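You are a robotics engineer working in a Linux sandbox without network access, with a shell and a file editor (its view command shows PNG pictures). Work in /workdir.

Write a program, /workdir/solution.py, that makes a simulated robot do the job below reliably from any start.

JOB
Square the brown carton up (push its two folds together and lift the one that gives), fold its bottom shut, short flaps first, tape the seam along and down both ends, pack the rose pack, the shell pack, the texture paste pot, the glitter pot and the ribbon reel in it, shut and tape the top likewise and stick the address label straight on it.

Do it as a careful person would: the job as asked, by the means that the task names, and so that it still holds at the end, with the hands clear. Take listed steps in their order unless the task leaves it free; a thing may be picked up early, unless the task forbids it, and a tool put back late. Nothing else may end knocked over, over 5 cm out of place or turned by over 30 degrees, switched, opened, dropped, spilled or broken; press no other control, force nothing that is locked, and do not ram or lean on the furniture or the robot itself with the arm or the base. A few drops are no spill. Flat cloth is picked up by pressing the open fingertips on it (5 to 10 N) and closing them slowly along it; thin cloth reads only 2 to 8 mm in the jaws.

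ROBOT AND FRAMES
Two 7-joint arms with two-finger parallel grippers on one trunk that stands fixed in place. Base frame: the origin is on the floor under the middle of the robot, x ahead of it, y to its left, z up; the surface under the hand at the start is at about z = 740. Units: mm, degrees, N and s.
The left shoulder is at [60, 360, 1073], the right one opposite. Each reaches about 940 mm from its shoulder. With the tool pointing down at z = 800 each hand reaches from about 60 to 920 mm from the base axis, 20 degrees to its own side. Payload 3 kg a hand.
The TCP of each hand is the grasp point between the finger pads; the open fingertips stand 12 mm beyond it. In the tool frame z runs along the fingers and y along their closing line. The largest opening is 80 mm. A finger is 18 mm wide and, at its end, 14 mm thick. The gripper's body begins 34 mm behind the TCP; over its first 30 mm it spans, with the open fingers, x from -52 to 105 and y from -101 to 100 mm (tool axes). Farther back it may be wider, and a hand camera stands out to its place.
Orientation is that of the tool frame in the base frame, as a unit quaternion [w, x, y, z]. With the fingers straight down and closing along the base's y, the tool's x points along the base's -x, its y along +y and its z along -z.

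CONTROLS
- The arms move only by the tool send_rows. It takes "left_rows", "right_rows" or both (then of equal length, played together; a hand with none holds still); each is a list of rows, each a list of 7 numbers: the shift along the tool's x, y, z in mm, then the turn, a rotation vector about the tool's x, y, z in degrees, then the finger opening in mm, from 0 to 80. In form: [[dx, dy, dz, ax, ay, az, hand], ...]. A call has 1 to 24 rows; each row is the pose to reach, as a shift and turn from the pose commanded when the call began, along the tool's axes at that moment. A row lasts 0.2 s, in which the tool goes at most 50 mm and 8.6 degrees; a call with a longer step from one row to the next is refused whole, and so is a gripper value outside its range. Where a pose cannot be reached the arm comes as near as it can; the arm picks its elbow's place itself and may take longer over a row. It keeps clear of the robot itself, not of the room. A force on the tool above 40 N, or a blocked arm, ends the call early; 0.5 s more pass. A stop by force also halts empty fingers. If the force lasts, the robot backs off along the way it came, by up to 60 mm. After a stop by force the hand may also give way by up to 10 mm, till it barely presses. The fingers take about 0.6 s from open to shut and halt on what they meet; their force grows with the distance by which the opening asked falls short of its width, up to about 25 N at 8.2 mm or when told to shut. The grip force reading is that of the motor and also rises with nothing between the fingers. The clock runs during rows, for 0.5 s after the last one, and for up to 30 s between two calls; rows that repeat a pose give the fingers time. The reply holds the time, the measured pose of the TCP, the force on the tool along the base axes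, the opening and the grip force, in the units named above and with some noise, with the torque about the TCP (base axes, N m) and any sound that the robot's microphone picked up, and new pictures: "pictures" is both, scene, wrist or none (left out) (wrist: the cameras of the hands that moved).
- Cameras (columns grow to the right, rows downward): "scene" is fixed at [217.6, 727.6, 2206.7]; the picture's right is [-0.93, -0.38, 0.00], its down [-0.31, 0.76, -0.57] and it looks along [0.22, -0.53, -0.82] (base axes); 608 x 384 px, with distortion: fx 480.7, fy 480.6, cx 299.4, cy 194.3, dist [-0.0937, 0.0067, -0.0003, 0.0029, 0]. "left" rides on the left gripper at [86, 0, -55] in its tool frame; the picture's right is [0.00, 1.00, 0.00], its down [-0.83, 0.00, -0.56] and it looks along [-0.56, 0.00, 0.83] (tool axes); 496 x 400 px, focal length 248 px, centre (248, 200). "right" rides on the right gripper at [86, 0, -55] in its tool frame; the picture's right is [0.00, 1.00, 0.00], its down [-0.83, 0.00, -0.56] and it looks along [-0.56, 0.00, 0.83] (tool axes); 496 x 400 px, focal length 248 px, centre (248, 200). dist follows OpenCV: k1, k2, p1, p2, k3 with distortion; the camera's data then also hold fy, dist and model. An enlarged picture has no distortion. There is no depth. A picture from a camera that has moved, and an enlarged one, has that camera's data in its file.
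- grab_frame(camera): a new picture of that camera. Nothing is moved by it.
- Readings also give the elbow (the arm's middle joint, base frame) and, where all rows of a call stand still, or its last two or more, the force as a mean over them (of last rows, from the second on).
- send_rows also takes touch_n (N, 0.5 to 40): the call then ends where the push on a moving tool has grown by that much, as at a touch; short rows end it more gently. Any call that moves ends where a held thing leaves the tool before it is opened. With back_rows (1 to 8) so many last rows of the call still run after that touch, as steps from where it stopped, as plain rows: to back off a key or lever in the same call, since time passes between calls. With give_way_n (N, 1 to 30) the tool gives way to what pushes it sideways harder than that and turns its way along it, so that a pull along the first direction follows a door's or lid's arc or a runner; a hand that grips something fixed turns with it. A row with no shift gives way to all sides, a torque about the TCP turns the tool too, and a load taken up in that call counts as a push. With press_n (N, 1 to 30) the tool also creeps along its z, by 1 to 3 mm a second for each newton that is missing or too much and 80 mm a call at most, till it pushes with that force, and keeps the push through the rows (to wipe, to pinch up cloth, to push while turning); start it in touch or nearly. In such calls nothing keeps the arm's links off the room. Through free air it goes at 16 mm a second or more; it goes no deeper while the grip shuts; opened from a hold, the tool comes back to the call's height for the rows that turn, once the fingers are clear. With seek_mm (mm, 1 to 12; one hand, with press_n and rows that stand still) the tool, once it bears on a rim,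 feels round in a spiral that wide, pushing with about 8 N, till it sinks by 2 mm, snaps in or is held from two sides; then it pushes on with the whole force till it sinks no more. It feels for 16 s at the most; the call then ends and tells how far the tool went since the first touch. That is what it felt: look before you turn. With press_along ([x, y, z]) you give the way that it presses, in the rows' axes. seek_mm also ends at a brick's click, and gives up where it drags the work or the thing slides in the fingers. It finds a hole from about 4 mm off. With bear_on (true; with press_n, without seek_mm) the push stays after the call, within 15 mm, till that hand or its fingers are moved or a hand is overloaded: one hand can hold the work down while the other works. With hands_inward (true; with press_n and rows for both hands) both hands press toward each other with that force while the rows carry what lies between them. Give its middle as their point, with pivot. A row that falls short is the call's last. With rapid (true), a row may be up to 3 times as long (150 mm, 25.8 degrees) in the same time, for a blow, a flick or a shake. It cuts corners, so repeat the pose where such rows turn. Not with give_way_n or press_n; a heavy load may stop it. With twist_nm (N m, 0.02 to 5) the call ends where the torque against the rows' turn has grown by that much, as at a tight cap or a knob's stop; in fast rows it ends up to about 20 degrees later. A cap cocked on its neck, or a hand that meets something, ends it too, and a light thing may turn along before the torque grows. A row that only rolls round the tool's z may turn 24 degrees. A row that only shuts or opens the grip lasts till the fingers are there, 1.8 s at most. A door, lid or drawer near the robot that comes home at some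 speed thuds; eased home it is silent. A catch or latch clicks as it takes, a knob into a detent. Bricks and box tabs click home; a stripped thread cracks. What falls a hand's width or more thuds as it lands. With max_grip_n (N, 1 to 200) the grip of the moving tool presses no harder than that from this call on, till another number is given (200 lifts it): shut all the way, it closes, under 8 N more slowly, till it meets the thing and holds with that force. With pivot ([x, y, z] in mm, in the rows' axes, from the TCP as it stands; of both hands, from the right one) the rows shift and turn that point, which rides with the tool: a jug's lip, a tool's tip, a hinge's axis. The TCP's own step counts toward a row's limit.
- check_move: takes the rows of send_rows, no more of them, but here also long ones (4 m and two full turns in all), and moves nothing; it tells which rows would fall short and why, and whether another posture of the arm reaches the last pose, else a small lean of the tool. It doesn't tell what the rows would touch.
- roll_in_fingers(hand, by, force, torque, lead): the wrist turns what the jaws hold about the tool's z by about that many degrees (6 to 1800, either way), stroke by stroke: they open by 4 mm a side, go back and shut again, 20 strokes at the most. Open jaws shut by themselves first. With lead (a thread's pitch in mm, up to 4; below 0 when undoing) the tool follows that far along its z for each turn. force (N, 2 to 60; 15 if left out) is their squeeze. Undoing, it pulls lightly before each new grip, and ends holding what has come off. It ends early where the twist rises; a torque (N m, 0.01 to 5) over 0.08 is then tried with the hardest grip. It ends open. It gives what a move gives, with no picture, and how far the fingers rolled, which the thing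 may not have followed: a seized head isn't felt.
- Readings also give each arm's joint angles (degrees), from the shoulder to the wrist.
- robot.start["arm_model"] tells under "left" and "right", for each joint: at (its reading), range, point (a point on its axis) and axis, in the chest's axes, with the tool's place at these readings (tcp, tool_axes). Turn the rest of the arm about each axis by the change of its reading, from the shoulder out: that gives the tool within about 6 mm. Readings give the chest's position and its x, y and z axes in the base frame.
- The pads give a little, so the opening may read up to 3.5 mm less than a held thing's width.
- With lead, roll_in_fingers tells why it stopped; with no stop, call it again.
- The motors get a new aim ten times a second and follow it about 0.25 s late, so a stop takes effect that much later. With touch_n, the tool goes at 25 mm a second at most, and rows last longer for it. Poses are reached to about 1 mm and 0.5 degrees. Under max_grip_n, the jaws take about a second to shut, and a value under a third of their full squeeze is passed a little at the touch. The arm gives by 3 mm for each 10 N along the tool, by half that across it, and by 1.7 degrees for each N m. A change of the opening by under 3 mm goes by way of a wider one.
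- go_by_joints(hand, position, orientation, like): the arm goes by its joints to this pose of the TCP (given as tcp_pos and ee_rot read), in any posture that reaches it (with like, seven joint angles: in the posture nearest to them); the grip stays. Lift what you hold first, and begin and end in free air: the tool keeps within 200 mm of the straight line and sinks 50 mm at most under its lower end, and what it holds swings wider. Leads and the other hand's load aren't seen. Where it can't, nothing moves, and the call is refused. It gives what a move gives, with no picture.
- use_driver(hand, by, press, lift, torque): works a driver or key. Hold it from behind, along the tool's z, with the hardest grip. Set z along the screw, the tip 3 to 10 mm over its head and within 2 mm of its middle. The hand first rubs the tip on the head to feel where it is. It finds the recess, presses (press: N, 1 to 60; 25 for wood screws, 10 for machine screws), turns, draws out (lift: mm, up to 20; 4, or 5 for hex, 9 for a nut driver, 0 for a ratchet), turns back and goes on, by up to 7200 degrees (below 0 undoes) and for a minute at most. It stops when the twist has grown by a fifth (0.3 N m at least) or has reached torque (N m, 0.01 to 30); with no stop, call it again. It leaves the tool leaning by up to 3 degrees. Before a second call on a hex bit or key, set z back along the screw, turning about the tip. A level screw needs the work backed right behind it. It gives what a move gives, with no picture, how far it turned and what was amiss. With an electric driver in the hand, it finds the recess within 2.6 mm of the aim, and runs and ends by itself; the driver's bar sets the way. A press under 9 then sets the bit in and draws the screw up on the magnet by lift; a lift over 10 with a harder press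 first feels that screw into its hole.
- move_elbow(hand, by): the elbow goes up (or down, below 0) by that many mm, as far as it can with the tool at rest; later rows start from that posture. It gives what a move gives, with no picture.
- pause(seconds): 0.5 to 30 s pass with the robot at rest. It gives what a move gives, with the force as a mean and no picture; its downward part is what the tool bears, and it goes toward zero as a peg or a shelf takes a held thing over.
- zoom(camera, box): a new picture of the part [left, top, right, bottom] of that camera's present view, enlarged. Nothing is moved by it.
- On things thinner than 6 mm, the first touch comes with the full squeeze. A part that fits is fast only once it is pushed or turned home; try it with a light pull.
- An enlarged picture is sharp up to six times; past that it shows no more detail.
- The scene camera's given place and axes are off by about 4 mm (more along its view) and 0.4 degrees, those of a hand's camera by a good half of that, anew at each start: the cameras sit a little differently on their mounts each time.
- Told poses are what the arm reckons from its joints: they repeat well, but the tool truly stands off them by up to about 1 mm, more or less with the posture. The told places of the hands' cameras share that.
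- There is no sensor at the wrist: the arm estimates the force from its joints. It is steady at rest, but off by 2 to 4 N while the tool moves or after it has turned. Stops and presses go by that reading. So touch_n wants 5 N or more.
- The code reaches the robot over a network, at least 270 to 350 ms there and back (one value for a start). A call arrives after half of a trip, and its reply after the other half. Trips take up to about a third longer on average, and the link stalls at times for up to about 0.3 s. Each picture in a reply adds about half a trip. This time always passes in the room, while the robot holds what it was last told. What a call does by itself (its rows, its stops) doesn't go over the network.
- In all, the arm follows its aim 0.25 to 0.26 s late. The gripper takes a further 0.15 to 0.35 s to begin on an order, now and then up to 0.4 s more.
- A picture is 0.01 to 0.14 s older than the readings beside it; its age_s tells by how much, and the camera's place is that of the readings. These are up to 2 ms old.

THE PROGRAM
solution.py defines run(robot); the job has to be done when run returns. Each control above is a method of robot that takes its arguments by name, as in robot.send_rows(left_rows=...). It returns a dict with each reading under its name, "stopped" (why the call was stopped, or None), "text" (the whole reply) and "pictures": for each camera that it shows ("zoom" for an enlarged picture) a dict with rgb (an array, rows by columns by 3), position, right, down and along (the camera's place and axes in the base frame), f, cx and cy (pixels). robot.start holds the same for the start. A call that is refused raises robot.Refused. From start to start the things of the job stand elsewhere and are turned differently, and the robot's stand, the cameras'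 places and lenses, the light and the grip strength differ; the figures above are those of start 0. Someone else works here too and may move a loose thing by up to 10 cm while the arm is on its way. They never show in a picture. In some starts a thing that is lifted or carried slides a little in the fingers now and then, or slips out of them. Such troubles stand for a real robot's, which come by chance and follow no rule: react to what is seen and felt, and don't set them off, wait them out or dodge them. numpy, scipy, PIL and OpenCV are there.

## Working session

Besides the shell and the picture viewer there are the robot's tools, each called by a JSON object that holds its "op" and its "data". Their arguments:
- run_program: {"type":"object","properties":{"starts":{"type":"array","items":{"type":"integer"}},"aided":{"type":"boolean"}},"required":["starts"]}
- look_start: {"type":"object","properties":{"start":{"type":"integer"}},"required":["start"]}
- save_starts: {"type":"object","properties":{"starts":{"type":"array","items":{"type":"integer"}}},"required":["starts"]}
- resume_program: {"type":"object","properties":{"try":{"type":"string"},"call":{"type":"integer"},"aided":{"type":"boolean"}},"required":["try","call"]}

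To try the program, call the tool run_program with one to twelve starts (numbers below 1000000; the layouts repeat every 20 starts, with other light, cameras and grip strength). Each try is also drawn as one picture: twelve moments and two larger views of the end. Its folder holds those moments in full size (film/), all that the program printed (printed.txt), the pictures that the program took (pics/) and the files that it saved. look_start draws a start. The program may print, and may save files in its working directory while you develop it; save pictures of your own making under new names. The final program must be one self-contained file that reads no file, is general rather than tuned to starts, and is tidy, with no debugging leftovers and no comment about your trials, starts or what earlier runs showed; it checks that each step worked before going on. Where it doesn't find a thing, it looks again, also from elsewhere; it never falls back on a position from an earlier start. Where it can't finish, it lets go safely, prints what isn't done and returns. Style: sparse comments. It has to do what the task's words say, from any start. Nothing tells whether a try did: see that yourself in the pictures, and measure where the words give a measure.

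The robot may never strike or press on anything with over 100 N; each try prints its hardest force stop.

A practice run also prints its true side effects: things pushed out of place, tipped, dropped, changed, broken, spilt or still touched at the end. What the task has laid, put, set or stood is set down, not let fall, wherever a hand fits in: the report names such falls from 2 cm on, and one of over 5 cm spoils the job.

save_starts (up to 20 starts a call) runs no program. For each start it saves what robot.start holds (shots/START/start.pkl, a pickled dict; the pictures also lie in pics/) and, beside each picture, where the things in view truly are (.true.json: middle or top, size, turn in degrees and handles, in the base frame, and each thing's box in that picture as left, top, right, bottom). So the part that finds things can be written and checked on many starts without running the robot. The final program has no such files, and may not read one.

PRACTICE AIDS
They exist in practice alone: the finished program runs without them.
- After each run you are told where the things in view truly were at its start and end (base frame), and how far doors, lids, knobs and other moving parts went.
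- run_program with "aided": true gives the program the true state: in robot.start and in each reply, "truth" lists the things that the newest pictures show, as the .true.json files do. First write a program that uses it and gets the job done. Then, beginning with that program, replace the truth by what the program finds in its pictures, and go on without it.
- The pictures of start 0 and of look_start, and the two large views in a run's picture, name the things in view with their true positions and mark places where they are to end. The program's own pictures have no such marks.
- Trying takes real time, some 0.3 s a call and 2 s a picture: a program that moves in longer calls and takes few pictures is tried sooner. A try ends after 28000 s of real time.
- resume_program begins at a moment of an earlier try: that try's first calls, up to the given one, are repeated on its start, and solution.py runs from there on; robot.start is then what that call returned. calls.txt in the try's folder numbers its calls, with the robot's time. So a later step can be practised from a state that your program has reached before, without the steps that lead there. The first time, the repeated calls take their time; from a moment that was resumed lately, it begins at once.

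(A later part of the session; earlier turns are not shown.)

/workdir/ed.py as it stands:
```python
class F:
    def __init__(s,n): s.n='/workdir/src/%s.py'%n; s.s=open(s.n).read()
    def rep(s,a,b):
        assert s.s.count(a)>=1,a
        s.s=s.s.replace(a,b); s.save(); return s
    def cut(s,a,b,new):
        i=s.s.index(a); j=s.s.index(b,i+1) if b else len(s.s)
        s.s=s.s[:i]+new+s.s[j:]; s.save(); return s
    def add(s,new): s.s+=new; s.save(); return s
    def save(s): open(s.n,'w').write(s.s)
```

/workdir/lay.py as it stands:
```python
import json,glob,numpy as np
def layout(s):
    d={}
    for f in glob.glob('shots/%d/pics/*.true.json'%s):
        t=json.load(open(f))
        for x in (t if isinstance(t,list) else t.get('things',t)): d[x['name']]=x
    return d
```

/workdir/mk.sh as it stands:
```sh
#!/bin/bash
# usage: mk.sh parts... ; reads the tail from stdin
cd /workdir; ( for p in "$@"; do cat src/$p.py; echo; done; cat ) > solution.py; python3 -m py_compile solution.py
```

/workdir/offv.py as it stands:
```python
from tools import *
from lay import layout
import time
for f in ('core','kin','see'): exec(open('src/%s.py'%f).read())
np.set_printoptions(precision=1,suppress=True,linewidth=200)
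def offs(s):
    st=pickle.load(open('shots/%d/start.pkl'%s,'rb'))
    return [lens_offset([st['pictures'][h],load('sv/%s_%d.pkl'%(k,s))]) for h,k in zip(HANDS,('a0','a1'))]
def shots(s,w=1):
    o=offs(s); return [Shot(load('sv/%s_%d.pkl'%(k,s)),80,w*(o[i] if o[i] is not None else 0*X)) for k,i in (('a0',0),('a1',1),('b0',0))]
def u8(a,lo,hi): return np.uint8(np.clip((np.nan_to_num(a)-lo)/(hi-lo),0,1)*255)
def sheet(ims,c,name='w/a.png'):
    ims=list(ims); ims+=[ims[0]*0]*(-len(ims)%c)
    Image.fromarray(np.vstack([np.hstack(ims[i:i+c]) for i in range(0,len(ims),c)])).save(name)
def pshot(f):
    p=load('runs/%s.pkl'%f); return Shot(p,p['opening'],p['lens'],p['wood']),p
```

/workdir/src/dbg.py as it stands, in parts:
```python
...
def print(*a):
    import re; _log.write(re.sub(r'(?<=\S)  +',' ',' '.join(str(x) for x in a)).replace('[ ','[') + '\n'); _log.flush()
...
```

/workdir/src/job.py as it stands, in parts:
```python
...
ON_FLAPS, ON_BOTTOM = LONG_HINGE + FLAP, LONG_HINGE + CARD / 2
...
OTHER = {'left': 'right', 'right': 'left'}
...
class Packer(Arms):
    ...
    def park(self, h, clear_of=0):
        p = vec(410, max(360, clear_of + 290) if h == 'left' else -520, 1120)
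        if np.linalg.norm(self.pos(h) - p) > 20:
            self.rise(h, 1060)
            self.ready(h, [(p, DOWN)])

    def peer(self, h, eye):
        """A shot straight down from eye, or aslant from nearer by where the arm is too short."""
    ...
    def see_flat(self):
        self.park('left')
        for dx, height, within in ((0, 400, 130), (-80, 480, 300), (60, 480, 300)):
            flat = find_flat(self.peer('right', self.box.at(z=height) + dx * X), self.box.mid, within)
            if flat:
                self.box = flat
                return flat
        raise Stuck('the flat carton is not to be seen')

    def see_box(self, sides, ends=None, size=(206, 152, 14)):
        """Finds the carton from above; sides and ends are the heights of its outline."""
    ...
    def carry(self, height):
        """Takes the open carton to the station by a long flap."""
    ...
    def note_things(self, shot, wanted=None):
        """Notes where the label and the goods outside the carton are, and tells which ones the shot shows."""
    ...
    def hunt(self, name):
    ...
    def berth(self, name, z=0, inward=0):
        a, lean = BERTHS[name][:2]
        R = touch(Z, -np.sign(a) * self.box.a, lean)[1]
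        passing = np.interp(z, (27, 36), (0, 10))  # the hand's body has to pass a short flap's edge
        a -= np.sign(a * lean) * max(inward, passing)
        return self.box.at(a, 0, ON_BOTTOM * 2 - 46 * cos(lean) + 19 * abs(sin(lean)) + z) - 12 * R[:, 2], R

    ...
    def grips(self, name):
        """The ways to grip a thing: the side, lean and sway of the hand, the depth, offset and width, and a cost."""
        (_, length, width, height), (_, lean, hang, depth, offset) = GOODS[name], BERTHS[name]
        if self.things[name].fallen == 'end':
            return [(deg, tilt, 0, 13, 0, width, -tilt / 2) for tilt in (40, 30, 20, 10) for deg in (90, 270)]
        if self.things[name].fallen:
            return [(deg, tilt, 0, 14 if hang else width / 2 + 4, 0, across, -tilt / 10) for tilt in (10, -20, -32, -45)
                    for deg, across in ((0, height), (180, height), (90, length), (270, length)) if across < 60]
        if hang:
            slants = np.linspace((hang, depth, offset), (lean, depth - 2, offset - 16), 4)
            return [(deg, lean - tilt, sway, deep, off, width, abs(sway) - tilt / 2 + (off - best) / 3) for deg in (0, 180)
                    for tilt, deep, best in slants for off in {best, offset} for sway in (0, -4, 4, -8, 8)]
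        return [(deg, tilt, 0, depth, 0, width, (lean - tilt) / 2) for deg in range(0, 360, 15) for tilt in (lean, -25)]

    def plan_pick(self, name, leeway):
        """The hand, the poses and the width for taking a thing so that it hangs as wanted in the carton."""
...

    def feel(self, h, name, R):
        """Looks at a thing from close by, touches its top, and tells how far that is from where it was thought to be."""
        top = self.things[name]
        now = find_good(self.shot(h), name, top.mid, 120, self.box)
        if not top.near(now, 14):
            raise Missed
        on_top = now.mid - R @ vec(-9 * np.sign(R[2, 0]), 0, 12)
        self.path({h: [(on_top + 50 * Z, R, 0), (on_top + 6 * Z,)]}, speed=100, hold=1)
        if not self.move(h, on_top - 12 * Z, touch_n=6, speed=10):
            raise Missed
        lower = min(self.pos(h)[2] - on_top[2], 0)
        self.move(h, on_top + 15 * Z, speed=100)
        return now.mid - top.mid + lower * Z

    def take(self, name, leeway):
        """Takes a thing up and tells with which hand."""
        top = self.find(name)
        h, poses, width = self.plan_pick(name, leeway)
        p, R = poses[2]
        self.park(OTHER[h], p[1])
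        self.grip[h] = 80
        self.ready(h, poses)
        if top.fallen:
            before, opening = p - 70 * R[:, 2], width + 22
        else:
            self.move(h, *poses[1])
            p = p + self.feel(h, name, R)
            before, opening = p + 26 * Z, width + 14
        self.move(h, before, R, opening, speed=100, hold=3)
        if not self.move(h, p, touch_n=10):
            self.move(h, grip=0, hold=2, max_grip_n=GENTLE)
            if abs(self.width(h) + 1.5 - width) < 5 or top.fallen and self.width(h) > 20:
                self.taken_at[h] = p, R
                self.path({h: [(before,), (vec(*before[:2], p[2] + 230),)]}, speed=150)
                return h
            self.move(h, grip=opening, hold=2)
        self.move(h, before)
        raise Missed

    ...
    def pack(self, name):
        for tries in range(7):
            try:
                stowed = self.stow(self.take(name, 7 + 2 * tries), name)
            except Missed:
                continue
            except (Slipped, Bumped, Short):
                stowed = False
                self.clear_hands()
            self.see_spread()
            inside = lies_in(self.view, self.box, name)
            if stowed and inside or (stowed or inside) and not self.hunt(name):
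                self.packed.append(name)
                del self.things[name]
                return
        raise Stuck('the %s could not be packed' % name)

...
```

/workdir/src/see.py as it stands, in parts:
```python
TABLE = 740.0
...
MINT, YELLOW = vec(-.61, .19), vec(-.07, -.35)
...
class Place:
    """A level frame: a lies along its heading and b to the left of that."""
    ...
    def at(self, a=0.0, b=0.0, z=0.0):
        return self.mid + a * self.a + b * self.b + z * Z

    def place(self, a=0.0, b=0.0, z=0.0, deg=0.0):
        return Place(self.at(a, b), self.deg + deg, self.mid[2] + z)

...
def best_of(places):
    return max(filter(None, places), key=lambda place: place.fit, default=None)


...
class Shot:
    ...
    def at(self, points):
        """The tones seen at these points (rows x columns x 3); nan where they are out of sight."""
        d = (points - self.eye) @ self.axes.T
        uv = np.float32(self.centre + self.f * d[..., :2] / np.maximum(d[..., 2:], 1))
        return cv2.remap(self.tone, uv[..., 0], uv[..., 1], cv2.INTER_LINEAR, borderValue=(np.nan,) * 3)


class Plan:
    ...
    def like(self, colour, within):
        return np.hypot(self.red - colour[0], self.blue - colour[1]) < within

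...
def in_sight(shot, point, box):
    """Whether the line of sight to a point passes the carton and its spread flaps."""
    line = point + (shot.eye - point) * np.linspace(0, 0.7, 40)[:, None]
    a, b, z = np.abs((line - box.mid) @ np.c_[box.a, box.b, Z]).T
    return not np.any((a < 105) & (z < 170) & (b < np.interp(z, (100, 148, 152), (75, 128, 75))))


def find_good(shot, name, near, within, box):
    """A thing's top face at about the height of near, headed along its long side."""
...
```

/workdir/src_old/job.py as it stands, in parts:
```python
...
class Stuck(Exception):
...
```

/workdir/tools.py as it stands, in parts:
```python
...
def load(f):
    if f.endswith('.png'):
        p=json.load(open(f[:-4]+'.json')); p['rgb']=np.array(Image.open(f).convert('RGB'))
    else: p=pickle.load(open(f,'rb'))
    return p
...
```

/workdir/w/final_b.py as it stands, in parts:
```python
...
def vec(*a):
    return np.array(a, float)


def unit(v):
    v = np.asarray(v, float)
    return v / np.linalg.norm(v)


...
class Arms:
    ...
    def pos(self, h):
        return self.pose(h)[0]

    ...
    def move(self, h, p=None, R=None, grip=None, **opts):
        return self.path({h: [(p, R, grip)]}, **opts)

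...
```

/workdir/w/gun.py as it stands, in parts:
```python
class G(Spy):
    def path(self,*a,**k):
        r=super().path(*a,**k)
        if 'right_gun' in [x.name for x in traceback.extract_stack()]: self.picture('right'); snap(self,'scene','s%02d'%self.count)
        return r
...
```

View /workdir/w/a.png

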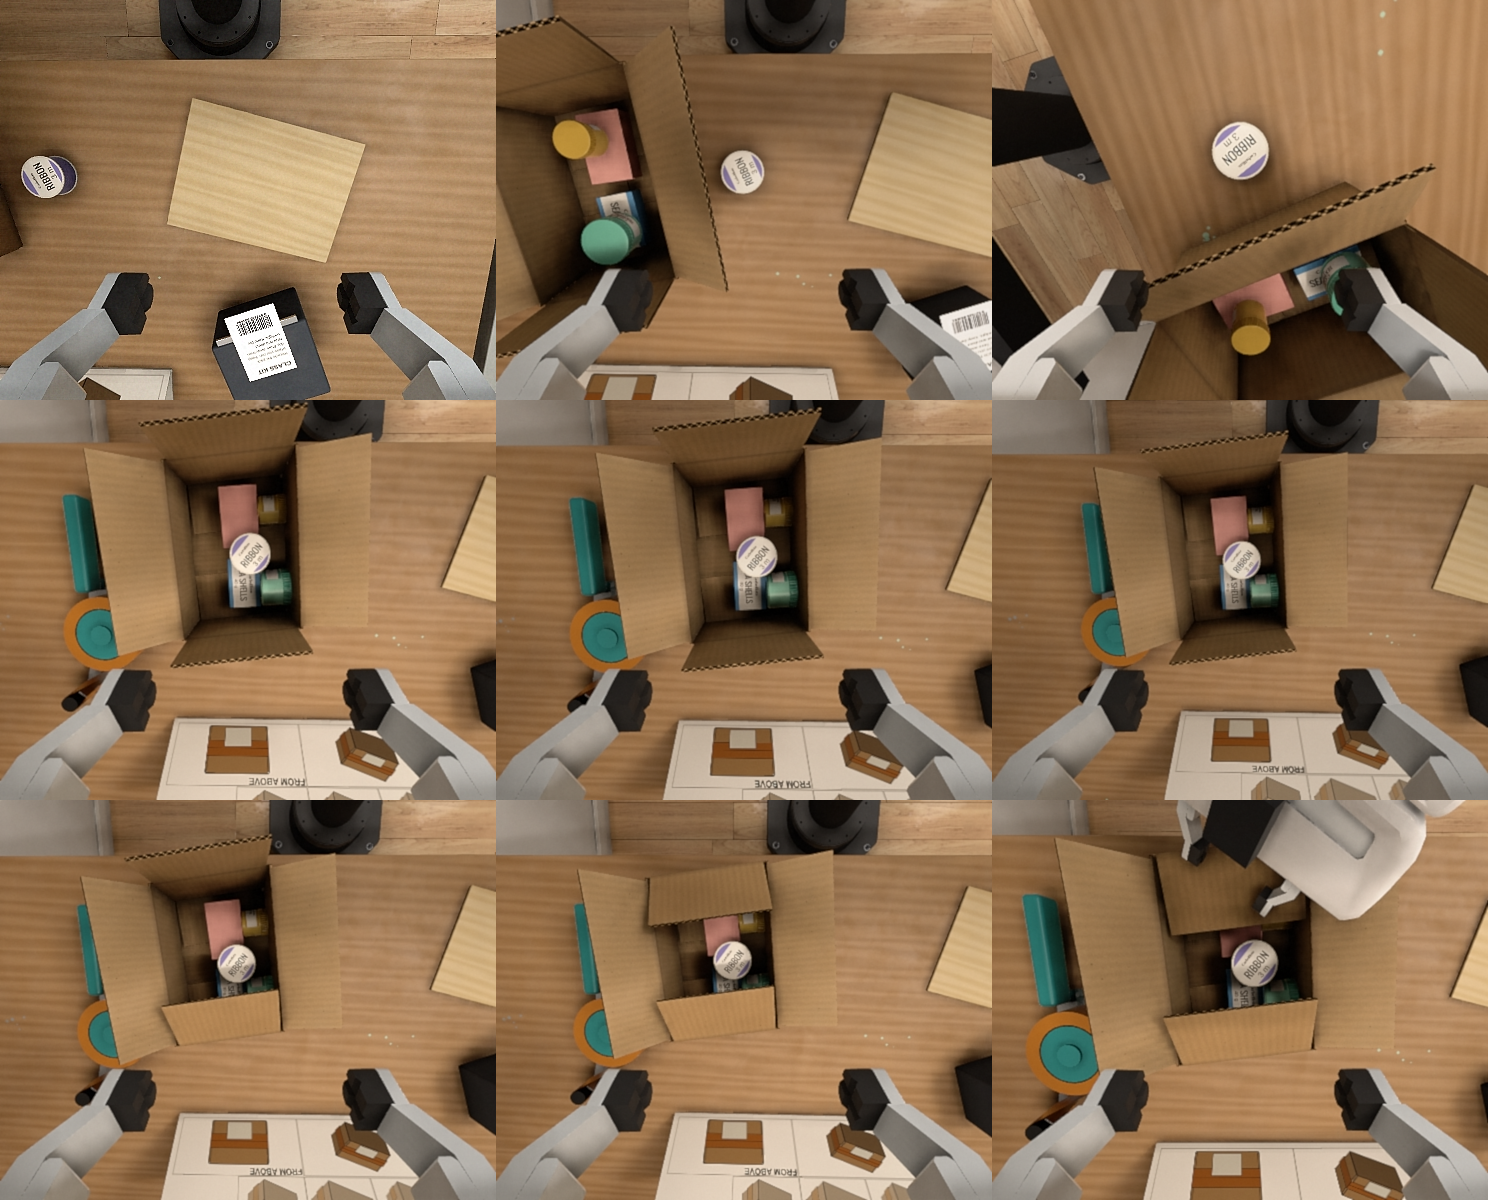

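```bash
cd /workdir; cp src/job.py w/job_c.py; cp src/see.py w/see_c.py; python3 - <<'E'
from ed import F
F('see').rep("""        return self.seen[near].all() and (self.like((-.03, 0), 0.16) & self.seen)[around].mean() > part""",
"""        wood = self.like((-.03, 0), 0.16) | self.like(SHADED_WOOD, 0.1)
        return self.seen[near].all() and (wood & self.seen)[around].mean() > part""").rep(
"MINT, YELLOW = vec(-.61, .19), vec(-.07, -.35)","MINT, YELLOW, SHADED_WOOD = vec(-.61, .19), vec(-.07, -.35), vec(.07, -.16)")
F('job').cut("    def hunt(self, name):","    def berth(",'''    def hunt(self, name):
        """Looks for a thing where it was, then all over the table, and trusts only what it sees from straight above."""
        near = [top.mid for other, top in self.things.items() if other == name or name not in self.things]
        eyes = [vec(self.bench.front + x, y, 1170) for y in (100, 330, -200, -480) for x in (230, 80)]
        for eye in ([np.mean(near, axis=0) + OVERHEAD] if near else []) + eyes:
            for _ in range(3):
                h = 'left' if eye[1] > -110 else 'right'
                self.park(OTHER[h])
                top = self.note_things(self.peer(h, eye), name).get(name)
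                if not top:
                    break
                overhead = top.mid + OVERHEAD
                if not in_sight(overhead, top.mid - 30 * unit(top.mid - self.box.at(z=30)), self.box):
                    overhead += 100 * unit(top.mid - self.box.at(z=30))
                if np.linalg.norm(eye - overhead) < 25:
                    return top
                eye = overhead
        return None

    def find(self, name):
        top = self.hunt(name)
        if not top:
            raise Stuck('the %s is not to be seen' % name)
        return top

''')
E
grep -n "in_sight" src/*.py w/ev*.py
```

```text
src/job.py:555:        found = {name: top for name, top in found.items() if top and top.mid[1] < 520 and in_sight(shot, top.mid, self.box)}
src/job.py:571:                if not in_sight(overhead, top.mid - 30 * unit(top.mid - self.box.at(z=30)), self.box):
src/see.py:285:def in_sight(shot, point, box):
src/see.py:307:                if misfit < (20 if length == width else 12) and likely and plan.on_wood(top, 0.3) and in_sight(shot, mid, box):
src/see.py:330:            if misfit < 20 and share > 0.2 and plan.on_wood(mask, 0.5) and in_sight(shot, mid, box):
w/evg.py:16:        if up and (feel or np.linalg.norm(sh.eye[:2]-top[:2])<200 and in_sight(sh,top,box)):
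```

```bash
cd /workdir; python3 - <<'E'
from ed import F
J=F('job')
J.cut("    def hunt(self, name):","    def find(",'''    def hunt(self, name):
        """Looks for a thing where it was, then all over the table, and trusts only what it also sees from above."""
        def above(point):
            away = (point - self.box.mid) * (1, 1, 0)
            return point + vec(-20, 0, 300) + 2 * max(180 - np.linalg.norm(away), 0) * unit(away)

        near = [top.mid for other, top in self.things.items() if other == name or name not in self.things]
        eyes = [vec(self.bench.front + x, y, 1170) for y in (100, 330, -200, -480) for x in (230, 80)]
        for eye in ([above(np.mean(near, axis=0))] if near else []) + eyes:
            for _ in range(3):
                h = 'left' if eye[1] > -110 else 'right'
                self.park(OTHER[h])
                top = self.note_things(self.peer(h, eye), name).get(name)
                if not top:
                    break
                if np.linalg.norm(above(top.mid) - eye) < 25:
                    return top
                eye = above(top.mid)
        return None

''')
J.rep("""        return [(deg, tilt, 0, depth, 0, width, (lean - tilt) / 2) for deg in range(0, 360, 15) for tilt in (lean, -25)]""",
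"""        return [(deg, tilt, 0, depth, 0, width, cost) for deg in range(0, 360, 15)
                for tilt, cost in ((lean, 0), (-25, (lean + 25) / 2), (28, 20))]""")
J.rep("""        now = find_good(self.shot(h), name, top.mid, 120, self.box)
        if not top.near(now, 14):
""","""        shot = self.shot(h)
        now = best_of(find_good(shot, name, top.at(z=on_another), 120, self.box) for on_another in (0, 28))
        if not now or np.linalg.norm((now.mid - top.mid)[:2]) > 14:
""")
J.rep("""        self.park('left')
        self.see_box(ON_BOTTOM + ON_FLAPS, (ON_BOTTOM + ON_FLAPS - 4,) * 2)

    def peel""","""        self.park('left')
        if not self.station.near(self.see_box(ON_BOTTOM + ON_FLAPS, (ON_BOTTOM + ON_FLAPS - 4,) * 2), 45):
            self.carry(ON_BOTTOM + ON_FLAPS)

    def peel""")
E
cat st.sh; python3 - <<'E'
import glob,pickle,numpy as np
for f in sorted(glob.glob('/workdir/runs/0[7-9]*/st_lift.pkl')):
    d=pickle.load(open(f,'rb')); print(f[14:27],np.round(np.array(d['box'][1])-d['station'][1])[:2],round(d['box'][2]-d['station'][2]),end=' | ')
E
python3 - <<E
from offv import *
for k in (30,34,38,50):
    shot,p=pshot('094_start351/p%02d'%k); n=p['near']; box=Place(n['mid'],n['deg'],TABLE)
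    print([(x['centre'],x['foot_top_z'],x['tilt']) for x in p['truth'] if x['name']=='rose pack'],[(r.mid,r.fit) if r else None for z in (0,28) for r in [find_good(shot,'rose pack',vec(518,127,776+z),120,box)]])
for k in (99,100,101):
    shot,p=pshot('094_start345/p%02d'%k); n=p['near']; box=Place(n['mid'],n['deg'],TABLE)
    r=find_good(shot,'glitter pot',vec(*shot.eye[:2],784),420,box); print(r and (r.mid,r.fit))
E
```

```text
#!/bin/bash
# usage: st.sh run mark ; prints STATE=... and tells the call number
python3 - $1 $2 <<'P'
import sys,re
d='runs/'+sys.argv[1]; print('STATE=%r'%open(d+'/st_%s.pkl'%sys.argv[2],'rb').read())
t=float(re.search(r'== %s t=([\d.]+)'%sys.argv[2],open(d+'/log.txt').read()).group(1))
print('call',[l.split()[0] for l in open(d+'/calls.txt') if l[0].isdigit() and float(l.split()[1])<=t+.35][-1],file=sys.stderr)
P
073_start204/ [-1.  1.] -1 | 074_start212/ [ 0. -1.] 0 | 074_start213/ [ 2. -0.] 0 | 074_start228/ [-0.  0.] -1 | 074_start229/ [ 2. -2.] -1 | 079_start211/ [ 0. -1.] -2 | 079_start214/ [-2. -2.] 0 | 079_start216/ [-1. -2.] -1 | 079_start218/ [-1.  3.] -2 | 080_start222/ [-1.  2.] -2 | 080_start224/ [0. 2.] -1 | 080_start237/ [3. 1.] 0 | 081_start219/ [-3.  1.] 0 | 081_start220/ [-1.  0.] 0 | 081_start230/ [1. 2.] -2 | 081_start235/ [ 2. -0.] -2 | 082_start221/ [0. 2.] -1 | 082_start223/ [-3. -2.] 0 | 082_start234/ [ 0. -5.] -1 | 082_start239/ [-1. -0.] -2 | 082_start255/ [1. 4.] -2 | 083_start223/ [-1. -2.] 0 | 083_start226/ [-0.  1.] 0 | 083_start233/ [-1. -2.] 0 | 083_start238/ [-2.  0.] -2 | 086_start241/ [1. 2.] 0 | 086_start243/ [ 1. -0.] -1 | 086_start246/ [-2. -3.] -2 | 086_start258/ [-3. -2.] 0 | 094_start340/ [ -59. -110.] -20 | 094_start342/ [  1. -93.] -8 | 094_start345/ [ 0. -4.] -3 | 094_start351/ [-1.  2.] -1 | 094_start356/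 [2. 1.] -2 | [([519.0, 126.0, 787.0], [772.0, 802.0], 0)] [None, None]
[([519.0, 126.0, 787.0], [772.0, 802.0], 0)] [None, None]
[([519.0, 126.0, 787.0], [772.0, 802.0], 0)] [None, (array([518.1, 118.6, 804. ]), np.float64(-11.980587005615234))]
[([519.0, 126.0, 787.0], [772.0, 802.0], 0)] [None, None]
None
(array([ 476. , -107.8,  784. ]), np.float64(-8.161100196463654))
None
```

```bash
cd /workdir; python3 - <<E
from offv import *
sheet([np.asarray(load('runs/094_start351/p%02d.pkl'%k)['rgb']) for k in (29,30,38)],3)
E
```

```text
(no output)
```

View /workdir/w/a.png

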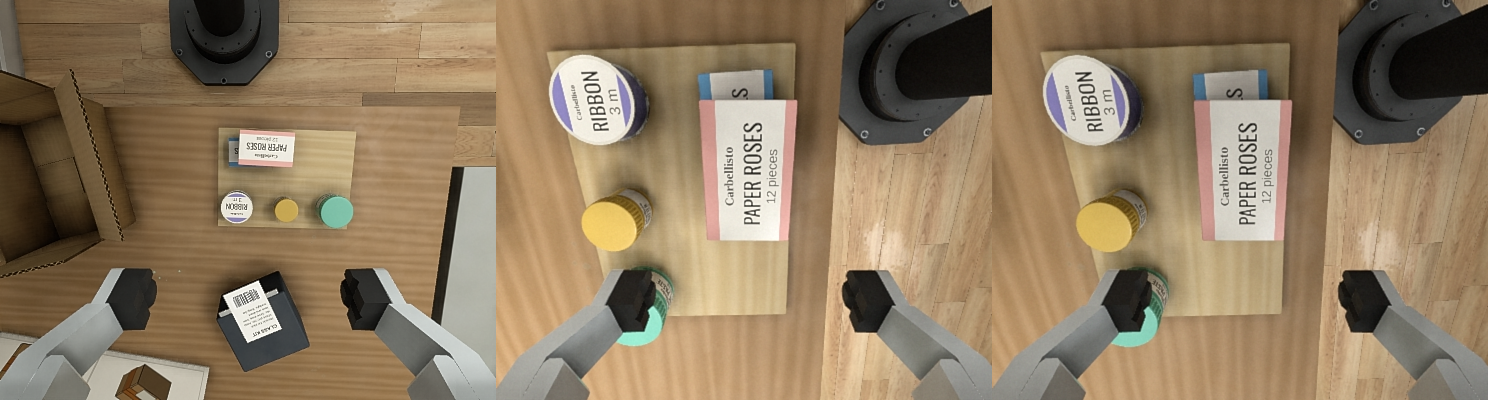

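```bash
cd /workdir; python3 - <<'E'
from ed import F
J=F('job')
J.cut("    def feel(self, h, name, R):","        top = self.find(name)",'''    def feel(self, h, name, R, tries):
        """Looks at a thing from close by, touches its top, and tells how far that is from where it was thought to be."""
        top = self.things[name]
        now = find_good(self.shot(h), name, top.mid, 120, self.box)
        if not top.near(now, 14):
            if tries < 2:
                raise Missed
            now = top.place(z=40)  # it may lie on another thing
        on_top = now.mid - R @ vec(-9 * np.sign(R[2, 0]), 0, 12)
        self.path({h: [(on_top + 50 * Z, R, 0), (on_top + 6 * Z,)]}, speed=100, hold=1)
        if not self.move(h, on_top + (top.mid[2] - now.mid[2] - 12) * Z, touch_n=6, speed=10):
            raise Missed
        lower = min(self.pos(h)[2] - on_top[2], 0)
        self.move(h, on_top + 15 * Z, speed=100)
        return now.mid - top.mid + lower * Z

    def take(self, name, tries):
        """Takes a thing up and tells with which hand."""
''')
J.rep("h, poses, width = self.plan_pick(name, leeway)","h, poses, width = self.plan_pick(name, 7 + 2 * tries)")
J.rep("self.feel(h, name, R)","self.feel(h, name, R, tries)")
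J.rep("self.take(name, 7 + 2 * tries)","self.take(name, tries)")
E
(./st.sh 094_start340 reel; echo "def run(robot):
 A=Spy(robot); A.restore(STATE); steps(A,'lift','label'); A.clear_hands()") | ./mk.sh core kin see job dbg spy; ./st.sh 094_start351 spread >/dev/null; sed -n 203,226p runs/094_start351/log.txt | cut -c1-110
```

```text
  DROP rose pack 1 13
  . 180 t466 pack/stow:1587 | l [522 69 1007] F[1 0 0] w56.6 heard: thud## l[-3 9 40 118 -19 63 -69]482
  . 181 t468 clear_hands/park/rise:707 | l [521 71 1060] F[2 1 0] w56.6 ## l[-4 5 41 115 -15 69 -73]533
  . 182 t472 clear_hands/park/ready:179 | l [409 362 1119] F[0 -2 -1] w56.6 ## l[-28 -42 23 147 16 73 -15]585
  . 183 t475 see_box/peer/ready:179 | r [617 -190 1042] F[0 0 1] w79.6 ## r[14 22 0 90 6 91 14]526
  p23 right pack/see_spread/see_box/see_box
    moved rose pack [527. 223. 761.] -> [519. 126. 787.] -93.0 0 [772.0, 802.0]
     f0.99 true [561. -192. 792.] az -169 up -1.00 th 88 lb=90 kt=-50 ft=-50 ERR [0.1 1.1] 0.0 skew 2.5
  . 185 t477 hunt/park/rise:707 | r [617 -190 1060] F[-1 -1 0] w79.6 ## r[14 22 0 88 6 94 14]544
  . 186 t480 hunt/park/ready:179 | r [409 -520 1119] F[-1 0 1] w79.6 ## r[-2 -33 -19 142 -11 70 -15]586
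  . 187 t483 hunt/peer/ready:179 | l [564 223 990] F[2 -3 0] w79.6 ## l[-24 18 41 109 -5 80 20]472
  p24 left pack/take/find/hunt
  . 189 t487 hunt/peer/rise:707 | l [563 222 1061] F[2 -2 -1] w79.6 ## l[-25 14 41 104 -2 89 18]544
  . 190 t489 hunt/peer/ready:179 | l [694 100 1096] F[3 -3 0] w79.6 ## l[-2 42 39 59 -18 98 32]574
  p25 left pack/take/find/hunt
  . 192 t494 peer/ready/jump:162 JUMP | l [586 100 1085] F[2 -2 -1] w79.6 ## l[22 21 1 86 9 95 22]566
  p26 left pack/take/find/hunt
  . 194 t499 hunt/peer/ready:179 | l [554 127 992] F[1 -3 -1] w79.6 ## l[22 17 1 105 9 80 19]474
  p27 left pack/take/find/hunt
  . 196 t504 hunt/peer/rise:707 | l [554 128 1060] F[2 -3 0] w79.6 ## l[21 14 1 100 8 89 21]542
  . 197 t506 hunt/peer/ready:179 | l [694 100 1095] F[2 -3 1] w79.6 ## l[20 37 0 59 5 97 21]575
  p28 left pack/take/find/hunt
  . 199 t511 peer/ready/jump:162 JUMP | l [585 100 1084] F[2 -2 1] w79.6 ## l[21 21 2 86 9 95 22]566
  p29 left pack/take/find/huntcall 451
call 164
```

```bash
cd /workdir; python3 - <<E
from offv import *
for k in (24,25,26,27,29,31,35,39):
    shot,p=pshot('094_start351/p%02d'%k); n=p['near']; box=Place(n['mid'],n['deg'],TABLE)
    print(k,shot.eye,[(r.mid,round(r.fit,1)) if r else None for z in (0,28) for r in [find_good(shot,'rose pack',vec(*shot.eye[:2],776+z),420,box)]])
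E
```

```text
24 [ 508.1  222.4 1076.9] [None, (array([519.1, 125.6, 804. ]), np.float64(-1.9))]
25 [ 624.6   98.9 1171.8] [None, None]
26 [ 530.1   99.6 1171.7] [(array([518.2, 127.5, 776. ]), np.float64(-10.1)), (array([519.3, 125.4, 804. ]), np.float64(-0.1))]
27 [ 498.4  126.4 1078. ] [None, (array([518.7, 124.9, 804. ]), np.float64(-1.4))]
29 [ 529.1   99.4 1171.3] [(array([518.4, 127.2, 776. ]), np.float64(-9.6)), (array([519.4, 125.1, 804. ]), np.float64(-0.3))]
31 [ 500.6  126.3 1077. ] [None, (array([519.4, 125.1, 804. ]), np.float64(-1.0))]
35 [ 500.   127.1 1076.5] [None, (array([519.1, 125.2, 804. ]), np.float64(-1.5))]
39 [ 499.6  126.1 1076.8] [None, (array([519. , 124.2, 804. ]), np.float64(-3.4))]
```

{"op": "resume_program", "data": {"try": "094_start340", "call": 451, "aided": true}}

```text
start 340: the program ran to its end; ended at 1566 s after 178 calls; force stops 1, the hardest at 46 N; side effects: ck shells was dropped, not set down; glitter pot was let fall 3 cm into its place; ribbon reel was let fall 4 cm into its place; picture: runs/102_start340/film.png
truly, at the start (base frame, mm): brown carton middle [626.0, -282.0, 742.0], turned -112.0 degrees; rose pack middle [578.0, 127.0, 761.0], turned -101.0 degrees; brown carton inside top [585.0, -265.0, 813.0], turned -112.0 degrees; shell pack middle [556.0, 9.0, 759.0], turned -101.0 degrees; texture paste pot middle [670.0, 129.0, 766.0], turned -101.0 degrees; glitter pot middle [655.0, 51.0, 765.0], turned -101.0 degrees; ribbon reel middle [640.0, -28.0, 759.0], turned -101.0 degrees; address label middle [756.0, 55.0, 815.0], turned -91.0 degrees; brown carton back bottom flap middle [494.0, -379.0, 751.0], turned to 0.0 degrees (shut 90.0, open 0.0); brown carton front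 bottom flap middle [546.0, -249.0, 742.0], turned to 0.0 degrees (shut 90.0, open 0.0); brown carton back wall middle [574.0, -411.0, 751.0], turned to 178.0 degrees (shut 90.0, open 0.0); brown carton left bottom flap middle [561.0, -223.0, 748.0], turned to 0.0 degrees (shut 90.0, open 0.0); order board middle [611.0, 59.0, 743.0], turned -101.0 degrees; brown carton left wall middle [637.0, -254.0, 748.0], turned to 2.0 degrees (shut 90.0, open 0.0); brown carton back top flap middle [654.0, -444.0, 751.0], turned to 0.0 degrees (shut 90.0, open 0.0); label feeder middle [794.0, 55.0, 777.0], turned -91.0 degrees
truly, at the end (base frame, mm): brown carton middle [580.0, -349.0, 792.0], turned -165.0 degrees; address label middle [756.0, 55.0, 815.0], turned -91.0 degrees; brown carton right top flap middle [494.0, -297.0, 839.0], turned to 90.0 degrees (shut 90.0, open 0.0); brown carton front top flap middle [571.0, -315.0, 843.0], turned to 90.3 degrees (shut 90.0, open 0.0); brown carton right wall middle [460.0, -307.0, 792.0], turned to 87.5 degrees (shut 90.0, open 0.0); brown carton back top flap middle [546.0, -247.0, 843.0], turned to 90.3 degrees (shut 90.0, open 0.0); brown carton left top flap middle [623.0, -265.0, 839.0], turned to 90.0 degrees (shut 90.0, open 0.0)
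truly, parts that move: brown carton back bottom flap turns from 90 (shut) to 0 (open) degrees: 0 at the start, -1.5 to 90.3 on the way, 90 at the end; brown carton front bottom flap turns from 90 (shut) to 0 (open) degrees: 0 at the start, -1 to 90.3 on the way, 90 at the end; brown carton back wall turns from 90 (shut) to 0 (open) degrees: 178 at the start, 45 to 178 on the way, 92.5 at the end; brown carton left bottom flap turns from 90 (shut) to 0 (open) degrees: 0 at the start, 0 to 112.7 on the way, 89.7 at the end; brown carton left wall turns from 90 (shut) to 0 (open) degrees: 2 at the start, 2 to 135 on the way, 87.5 at the end; brown carton back top flap turns from 90 (shut) to 0 (open) degrees: 0 at the start, -95.9 to 90.3 on the way, 90.3 at the end; brown carton left top flap turns from 90 (shut) to 0 (open) degrees: 0 at the start, -2.7 to 113.2 on the way, 90 at the end; brown carton front top flap turns from 90 (shut) to 0 (open) degrees: 0 at the start, -96.7 to 90.3 on the way, 90.3 at the end
```

```bash
cd /workdir; grep -v "moved" runs/102_start340/log.txt | sed 's/##.*//' | cut -c1-170 | grep -n "carry\|true\|==\|FAILED\|heard" | head -70
```

```text
3:     f0.96 true [501. -388. 792.] az 173 up -1.00 th 88 lb=90 kt=-50 ft=-49 ERR [1.3 -0.3] 0.1 skew 2.5
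15:     f1.07 true [500. -388. 792.] az 173 up -1.00 th 88 lb=90 kt=-4 ft=-6 ERR [-0.1 -2.5] 0.5 skew 2.0
17:  p3 right raise_flaps/carry/see_box/see_box
18:     f1.07 true [500. -388. 792.] az 173 up -1.00 th 88 lb=90 kt=-4 ft=-6 ERR [-0.1 -2.5] 0.5 skew 2.5
19:  . 16 t1145 raise_flaps/carry/ready:179 | r [492 -460 968] F[1 -5 0] w79.6 
20:  . 17 t1147 raise_flaps/carry:958 | r [492 -462 899] F[-2 -2 0] w59.7 
21:  . 18 t1149 raise_flaps/carry:959 | r [492 -462 899] F[-1 -3 0] w3.1 
22:  . 19 t1152 raise_flaps/carry:961 | r [575 -350 899] F[-1 -4 0] w3.1 
23:  . 20 t1154 raise_flaps/carry:962 | r [575 -351 899] F[-1 -3 0] w40.0 
26:  p4 right raise_flaps/carry/see_box/see_box
27:     f1.08 true [559. -280. 792.] az -167 up -1.00 th 88 lb=90 kt=-4 ft=-6 ERR [-1.5 -2.6] -0.1 skew 3.0
28:== lift t=1158.0
37:     f1.00 true [560. -282. 792.] az -166 up -1.00 th 88 lb=90 kt=-4 lt=58 ft=-6 ERR [-0.8 -2. ] 0.3 skew 2.5
46:     f0.95 true [556. -283. 792.] az -167 up -1.00 th 88 lb=90 kt=-4 lt=58 rt=58 ft=-6 ERR [0.6 -2.1] 0.0 skew 3.0
62:     f0.78 true [555. -284. 792.] az -166 up -1.00 th 88 kb=90 fb=90 kt=90 lt=90 rt=90 ft=90 ERR [0.3 -0.8] 0.7 skew 2.0
63:== fold2 t=1240.3
79:  . 69 t1278 use_gun/roll_tape/roll:1109 | r [688 -251 1007] F[3 -3 -6] w22.3 heard: rip, snap, rip
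81:  . 71 t1284 tape/use_gun/roll_tape:1134 | r [589 -277 1020] F[-1 2 -4] w21.9 heard: rip
82:  . 72 t1286 use_gun/roll_tape/roll:1109 | r [552 -287 1019] F[3 1 6] w21.9 heard: rip
85:  . 75 t1298 use_gun/roll_tape/roll:1109 | r [339 -342 984] F[1 3 -4] w21.9 heard: rip, rip, rip
87:  . 77 t1304 use_gun/roll_tape/roll:1109 | r [324 -346 910] F[-8 -1 -3] w22.5 heard: rip, rip, snap, rip
88:  . 78 t1308 use_gun/roll_tape/roll:1109 | r [362 -336 1084] F[0 0 -3] w21.9 heard: snap
100:     f0.85 true [556. -282. 792.] az -166 up -1.00 th 88 lb=90 kt=90 lt=90 rt=90 ft=90 ERR [-0.3 -0.7] 0.3 skew 2.0
122:  . 110 t1389 use_gun/roll_tape/roll:1109 | r [689 -249 1005] F[6 -2 -6] w22.3 heard: rip, snap, rip
124:  . 112 t1395 tape/use_gun/roll_tape:1134 | r [591 -275 1019] F[1 0 -1] w21.9 heard: rip
125:  . 113 t1398 use_gun/roll_tape/roll:1109 | r [552 -284 1018] F[2 -1 6] w21.9 heard: rip
128:  . 116 t1409 use_gun/roll_tape/roll:1109 | r [338 -338 984] F[3 0 -2] w21.9 heard: rip, rip, rip
130:  . 118 t1415 use_gun/roll_tape/roll:1109 | r [324 -342 909] F[-6 -1 -2] w22.3 heard: rip, rip, snap, rip
131:  . 119 t1419 use_gun/roll_tape/roll:1109 | r [362 -333 1084] F[-1 -1 -4] w22.1 heard: snap
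143:     f0.85 true [558. -282. 792.] az -165 up -1.00 th 88 lb=90 kt=90 lt=90 rt=90 ft=90 ERR [0. -0.6] 0.4 skew 2.0
165:  . 151 t1499 use_gun/roll_tape/roll:1109 | r [690 -248 1006] F[7 -3 -5] w22.2 heard: rip, snap, rip
167:  . 153 t1505 tape/use_gun/roll_tape:1134 | r [592 -274 1019] F[2 2 -1] w21.9 heard: rip
168:  . 154 t1508 use_gun/roll_tape/roll:1109 | r [555 -284 1018] F[4 1 9] w21.9 heard: rip
171:  . 157 t1519 use_gun/roll_tape/roll:1109 | r [342 -341 984] F[0 3 -5] w21.9 heard: rip, rip, rip
173:  . 159 t1525 use_gun/roll_tape/roll:1109 | r [327 -344 910] F[-7 0 -2] w22.5 heard: rip, rip, snap, rip
174:  . 160 t1529 use_gun/roll_tape/roll:1109 | r [366 -335 1085] F[0 -1 -6] w21.9 heard: snap
186:     f0.84 true [559. -281. 792.] az -165 up -1.00 th 88 lb=90 kt=90 lt=90 rt=90 ft=90 ERR [-0.3 -1. ] 0.5 skew 2.0
191:FAILED tape2 Stuck('the tape does not stick') tape:1078
192:      true [558. -280. 792.] az -165 up -1.00 th 88 kt=90 lt=90 rt=90 ft=90 
193:      true [558. -280. 792.] az -165 up -1.00 th 88 kt=90 lt=90 rt=90 ft=90 
194:      true [558. -280. 792.] az -165 up -1.00 th 88 kt=90 lt=90 rt=90 ft=90 
```

View /workdir/runs/102_start340/film.png

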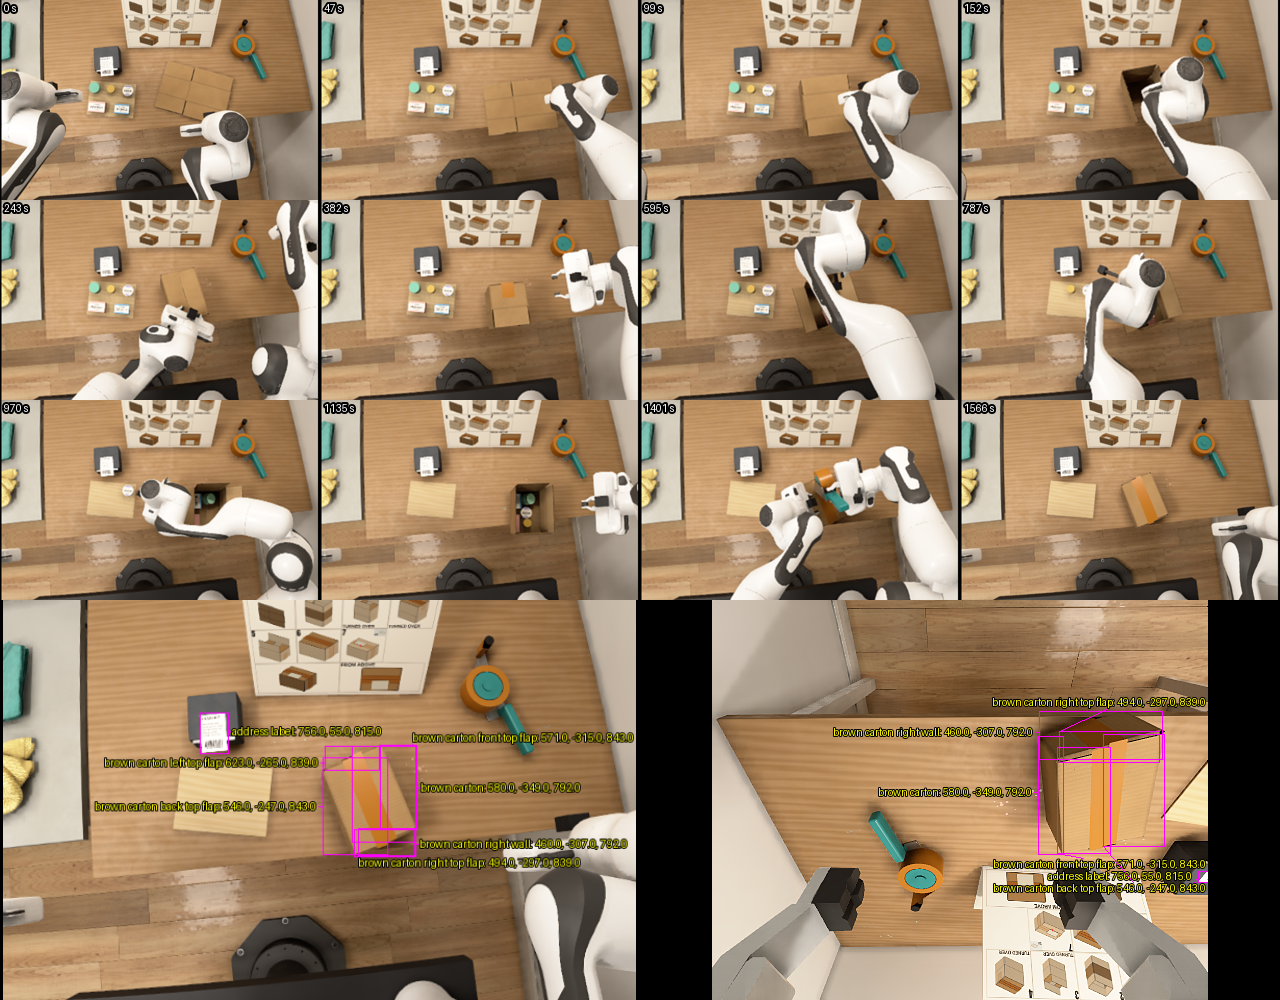

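```bash
cd /workdir; grep "see_tape$" runs/102_start340/log.txt; python3 - <<E
from offv import *
import re
HALF_LONG,CARD=101.75,3.5
ks=[int(m.group(1)) for l in open('runs/102_start340/log.txt') for m in [re.match(r'\s+p(\d+) .*see_tape',l)] if m]
sheet([np.asarray(load('runs/102_start340/p%02d.pkl'%k)['rgb']) for k in ks],3)
np.set_printoptions(precision=2)
for k in ks[:2]:
    shot,p=pshot('102_start340/p%02d'%k); n=p['near']; top=Place(n['mid'],n['deg'],TABLE+104.9)
    end=np.sign((shot.eye-top.mid)@top.a)
    def stripe(points):
        tone = shot.at(np.array(points)[:, None] + np.arange(-60, 61, 2)[:, None] * top.b)
        return np.nanmedian(tone[:, 23:38], axis=1) - np.nanmedian(tone[:, np.r_[:11, -11:0]], axis=1)
    seam = stripe([top.at(end * a) for a in range(0, 90, 3)])
    tail = stripe([top.at(end * (HALF_LONG + CARD / 2), 0, -z) for z in range(14, 36, 3)])
    print(k,end,seam.T,np.linalg.norm(seam,axis=1),tail.T,sep='\n')
E
cat tails.py
```

```text
  p11 right tape/<genexpr>/see_tape
  p15 right tape/<genexpr>/see_tape
  p19 right tape/<genexpr>/see_tape
11
-1.0
[[-0.11 -0.1  -0.1  -0.1  -0.08 -0.09 -0.08 -0.08 -0.09 -0.07 -0.07 -0.05 -0.04 -0.05 -0.02 -0.04 -0.02 -0.01 -0.01  0.02  0.02  0.03  0.06  0.05  0.09  0.08  0.1   0.12  0.12  0.15]
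 [ 0.14  0.14  0.14  0.13  0.12  0.14  0.13  0.13  0.13  0.12  0.11  0.1   0.1   0.1   0.09  0.09  0.08  0.07  0.07  0.05  0.06  0.04  0.03  0.03  0.01  0.01 -0.01 -0.02 -0.03 -0.04]
 [-0.32 -0.32 -0.32 -0.31 -0.28 -0.28 -0.27 -0.25 -0.25 -0.24 -0.23 -0.21 -0.2  -0.18 -0.17 -0.16 -0.13 -0.12 -0.11 -0.08 -0.06 -0.05 -0.03 -0.01  0.01  0.03  0.04  0.06  0.08  0.1 ]]
[0.37 0.36 0.36 0.35 0.32 0.33 0.31 0.29 0.29 0.28 0.27 0.24 0.23 0.21 0.19 0.19 0.16 0.14 0.13 0.1  0.09 0.07 0.07 0.05 0.09 0.08 0.11 0.14 0.15 0.18]
[[-0.19 -0.19 -0.18 -0.16 -0.17 -0.17 -0.17 -0.18]
 [ 0.28  0.26  0.26  0.25  0.26  0.26  0.26  0.28]
 [-0.78 -0.78 -0.78 -0.74 -0.73 -0.77 -0.78 -0.75]]
15
-1.0
[[-0.12 -0.09 -0.1  -0.09 -0.08 -0.11 -0.09 -0.08 -0.1  -0.06 -0.07 -0.06 -0.06 -0.05 -0.03 -0.04 -0.02 -0.01 -0.02  0.02  0.01  0.03  0.05  0.04  0.08  0.07  0.09  0.12  0.12  0.15]
 [ 0.15  0.13  0.13  0.14  0.13  0.13  0.13  0.13  0.13  0.11  0.12  0.11  0.11  0.11  0.1   0.09  0.08  0.08  0.07  0.07  0.06  0.05  0.04  0.03  0.02  0.01  0.   -0.02 -0.03 -0.04]
 [-0.33 -0.32 -0.31 -0.3  -0.29 -0.29 -0.27 -0.26 -0.26 -0.24 -0.23 -0.21 -0.21 -0.2  -0.17 -0.17 -0.14 -0.13 -0.12 -0.08 -0.07 -0.05 -0.03 -0.02  0.    0.02  0.05  0.06  0.07  0.09]]
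[0.38 0.36 0.36 0.34 0.32 0.33 0.31 0.3  0.31 0.27 0.26 0.24 0.24 0.23 0.2  0.2  0.17 0.15 0.14 0.11 0.09 0.07 0.07 0.06 0.08 0.08 0.1  0.13 0.14 0.18]
[[-0.19 -0.17 -0.16 -0.17 -0.15 -0.15 -0.16 -0.14]
 [ 0.28  0.26  0.25  0.26  0.25  0.26  0.27  0.26]
 [-0.86 -0.8  -0.71 -0.84 -0.78 -0.73 -0.81 -0.74]]
import sys,glob
exec(open('offv.py').read()); exec(open('src/job.py').read())
rows=[]
for r in sys.argv[1:]:
    ims=[]; txt=r+':'
    fs=sorted(glob.glob('runs/%s/p*.pkl'%r),key=lambda f:int(f.split('/p')[-1][:-4])); k=0
    for f in fs:
        p=load(f)
        if 'see_tape' in p['by']:
            sh,p=pshot(f[5:-4]); box=Place(p['near']['mid'],p['near']['deg'],TABLE); end=np.sign((sh.eye-box.mid)@box.a)
            H=ON_BOTTOM+(ON_FLAPS if p['step']=='tape1' else ON_BOTTOM)
            s,b=np.meshgrid(np.arange(-100,100,1.),np.arange(-80,80,1.),indexing='ij')
            P=box.mid+box.a*end*(HALF_LONG+1.75+np.minimum(s,0))[...,None]+box.b*b[...,None]+Z*(H-np.maximum(s,0))[...,None]
            t=sh.at(P); w=t[...,1]-t[...,2]; d=np.nanmedian(w[:,68:92],axis=1)-np.nanmedian(np.c_[w[:,20:42],w[:,118:140]],axis=1)
            txt+=' %s %s %dmm(%.2f)'%(p['step'],'far' if end>0 else 'near',10+(d[110:]>.2).sum(),np.median(d[114:136]))
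            sh.tone=np.float32(p['rgb']); ims.append(np.uint8(np.nan_to_num(sh.at(P))))
    sh,p=pshot(fs[-1][5:-4]); box=Place(p['near']['mid'],p['near']['deg'],TABLE)
    if p['step']=='label':
        bx=find_box(sh,box,110,(201,145,2),105,(105,105)); l=find_label(sh,box.at(z=105),130)
        if bx and l: txt+=' label %s %.1f deg'%(np.c_[bx.a,bx.b].T@(l.mid-bx.mid),wrap(l.deg-bx.deg,180)); box=bx
    s,b=np.meshgrid(np.arange(-100,100,1.)*1.15,np.arange(-80,80,1.)*1.15,indexing='ij')
    sh.tone=np.float32(p['rgb']); last=np.uint8(np.nan_to_num(sh.at(box.at(z=105)+s[...,None]*box.a+b[...,None]*box.b)))
    ims=ims[-4:]; rows+=ims+[last*0]*(4-len(ims))+[last]; print(txt)
k=.68; sheet([cv2.resize(i,None,fx=k,fy=k,interpolation=cv2.INTER_AREA) for i in rows],10 if len(rows)>5 else 5)
```

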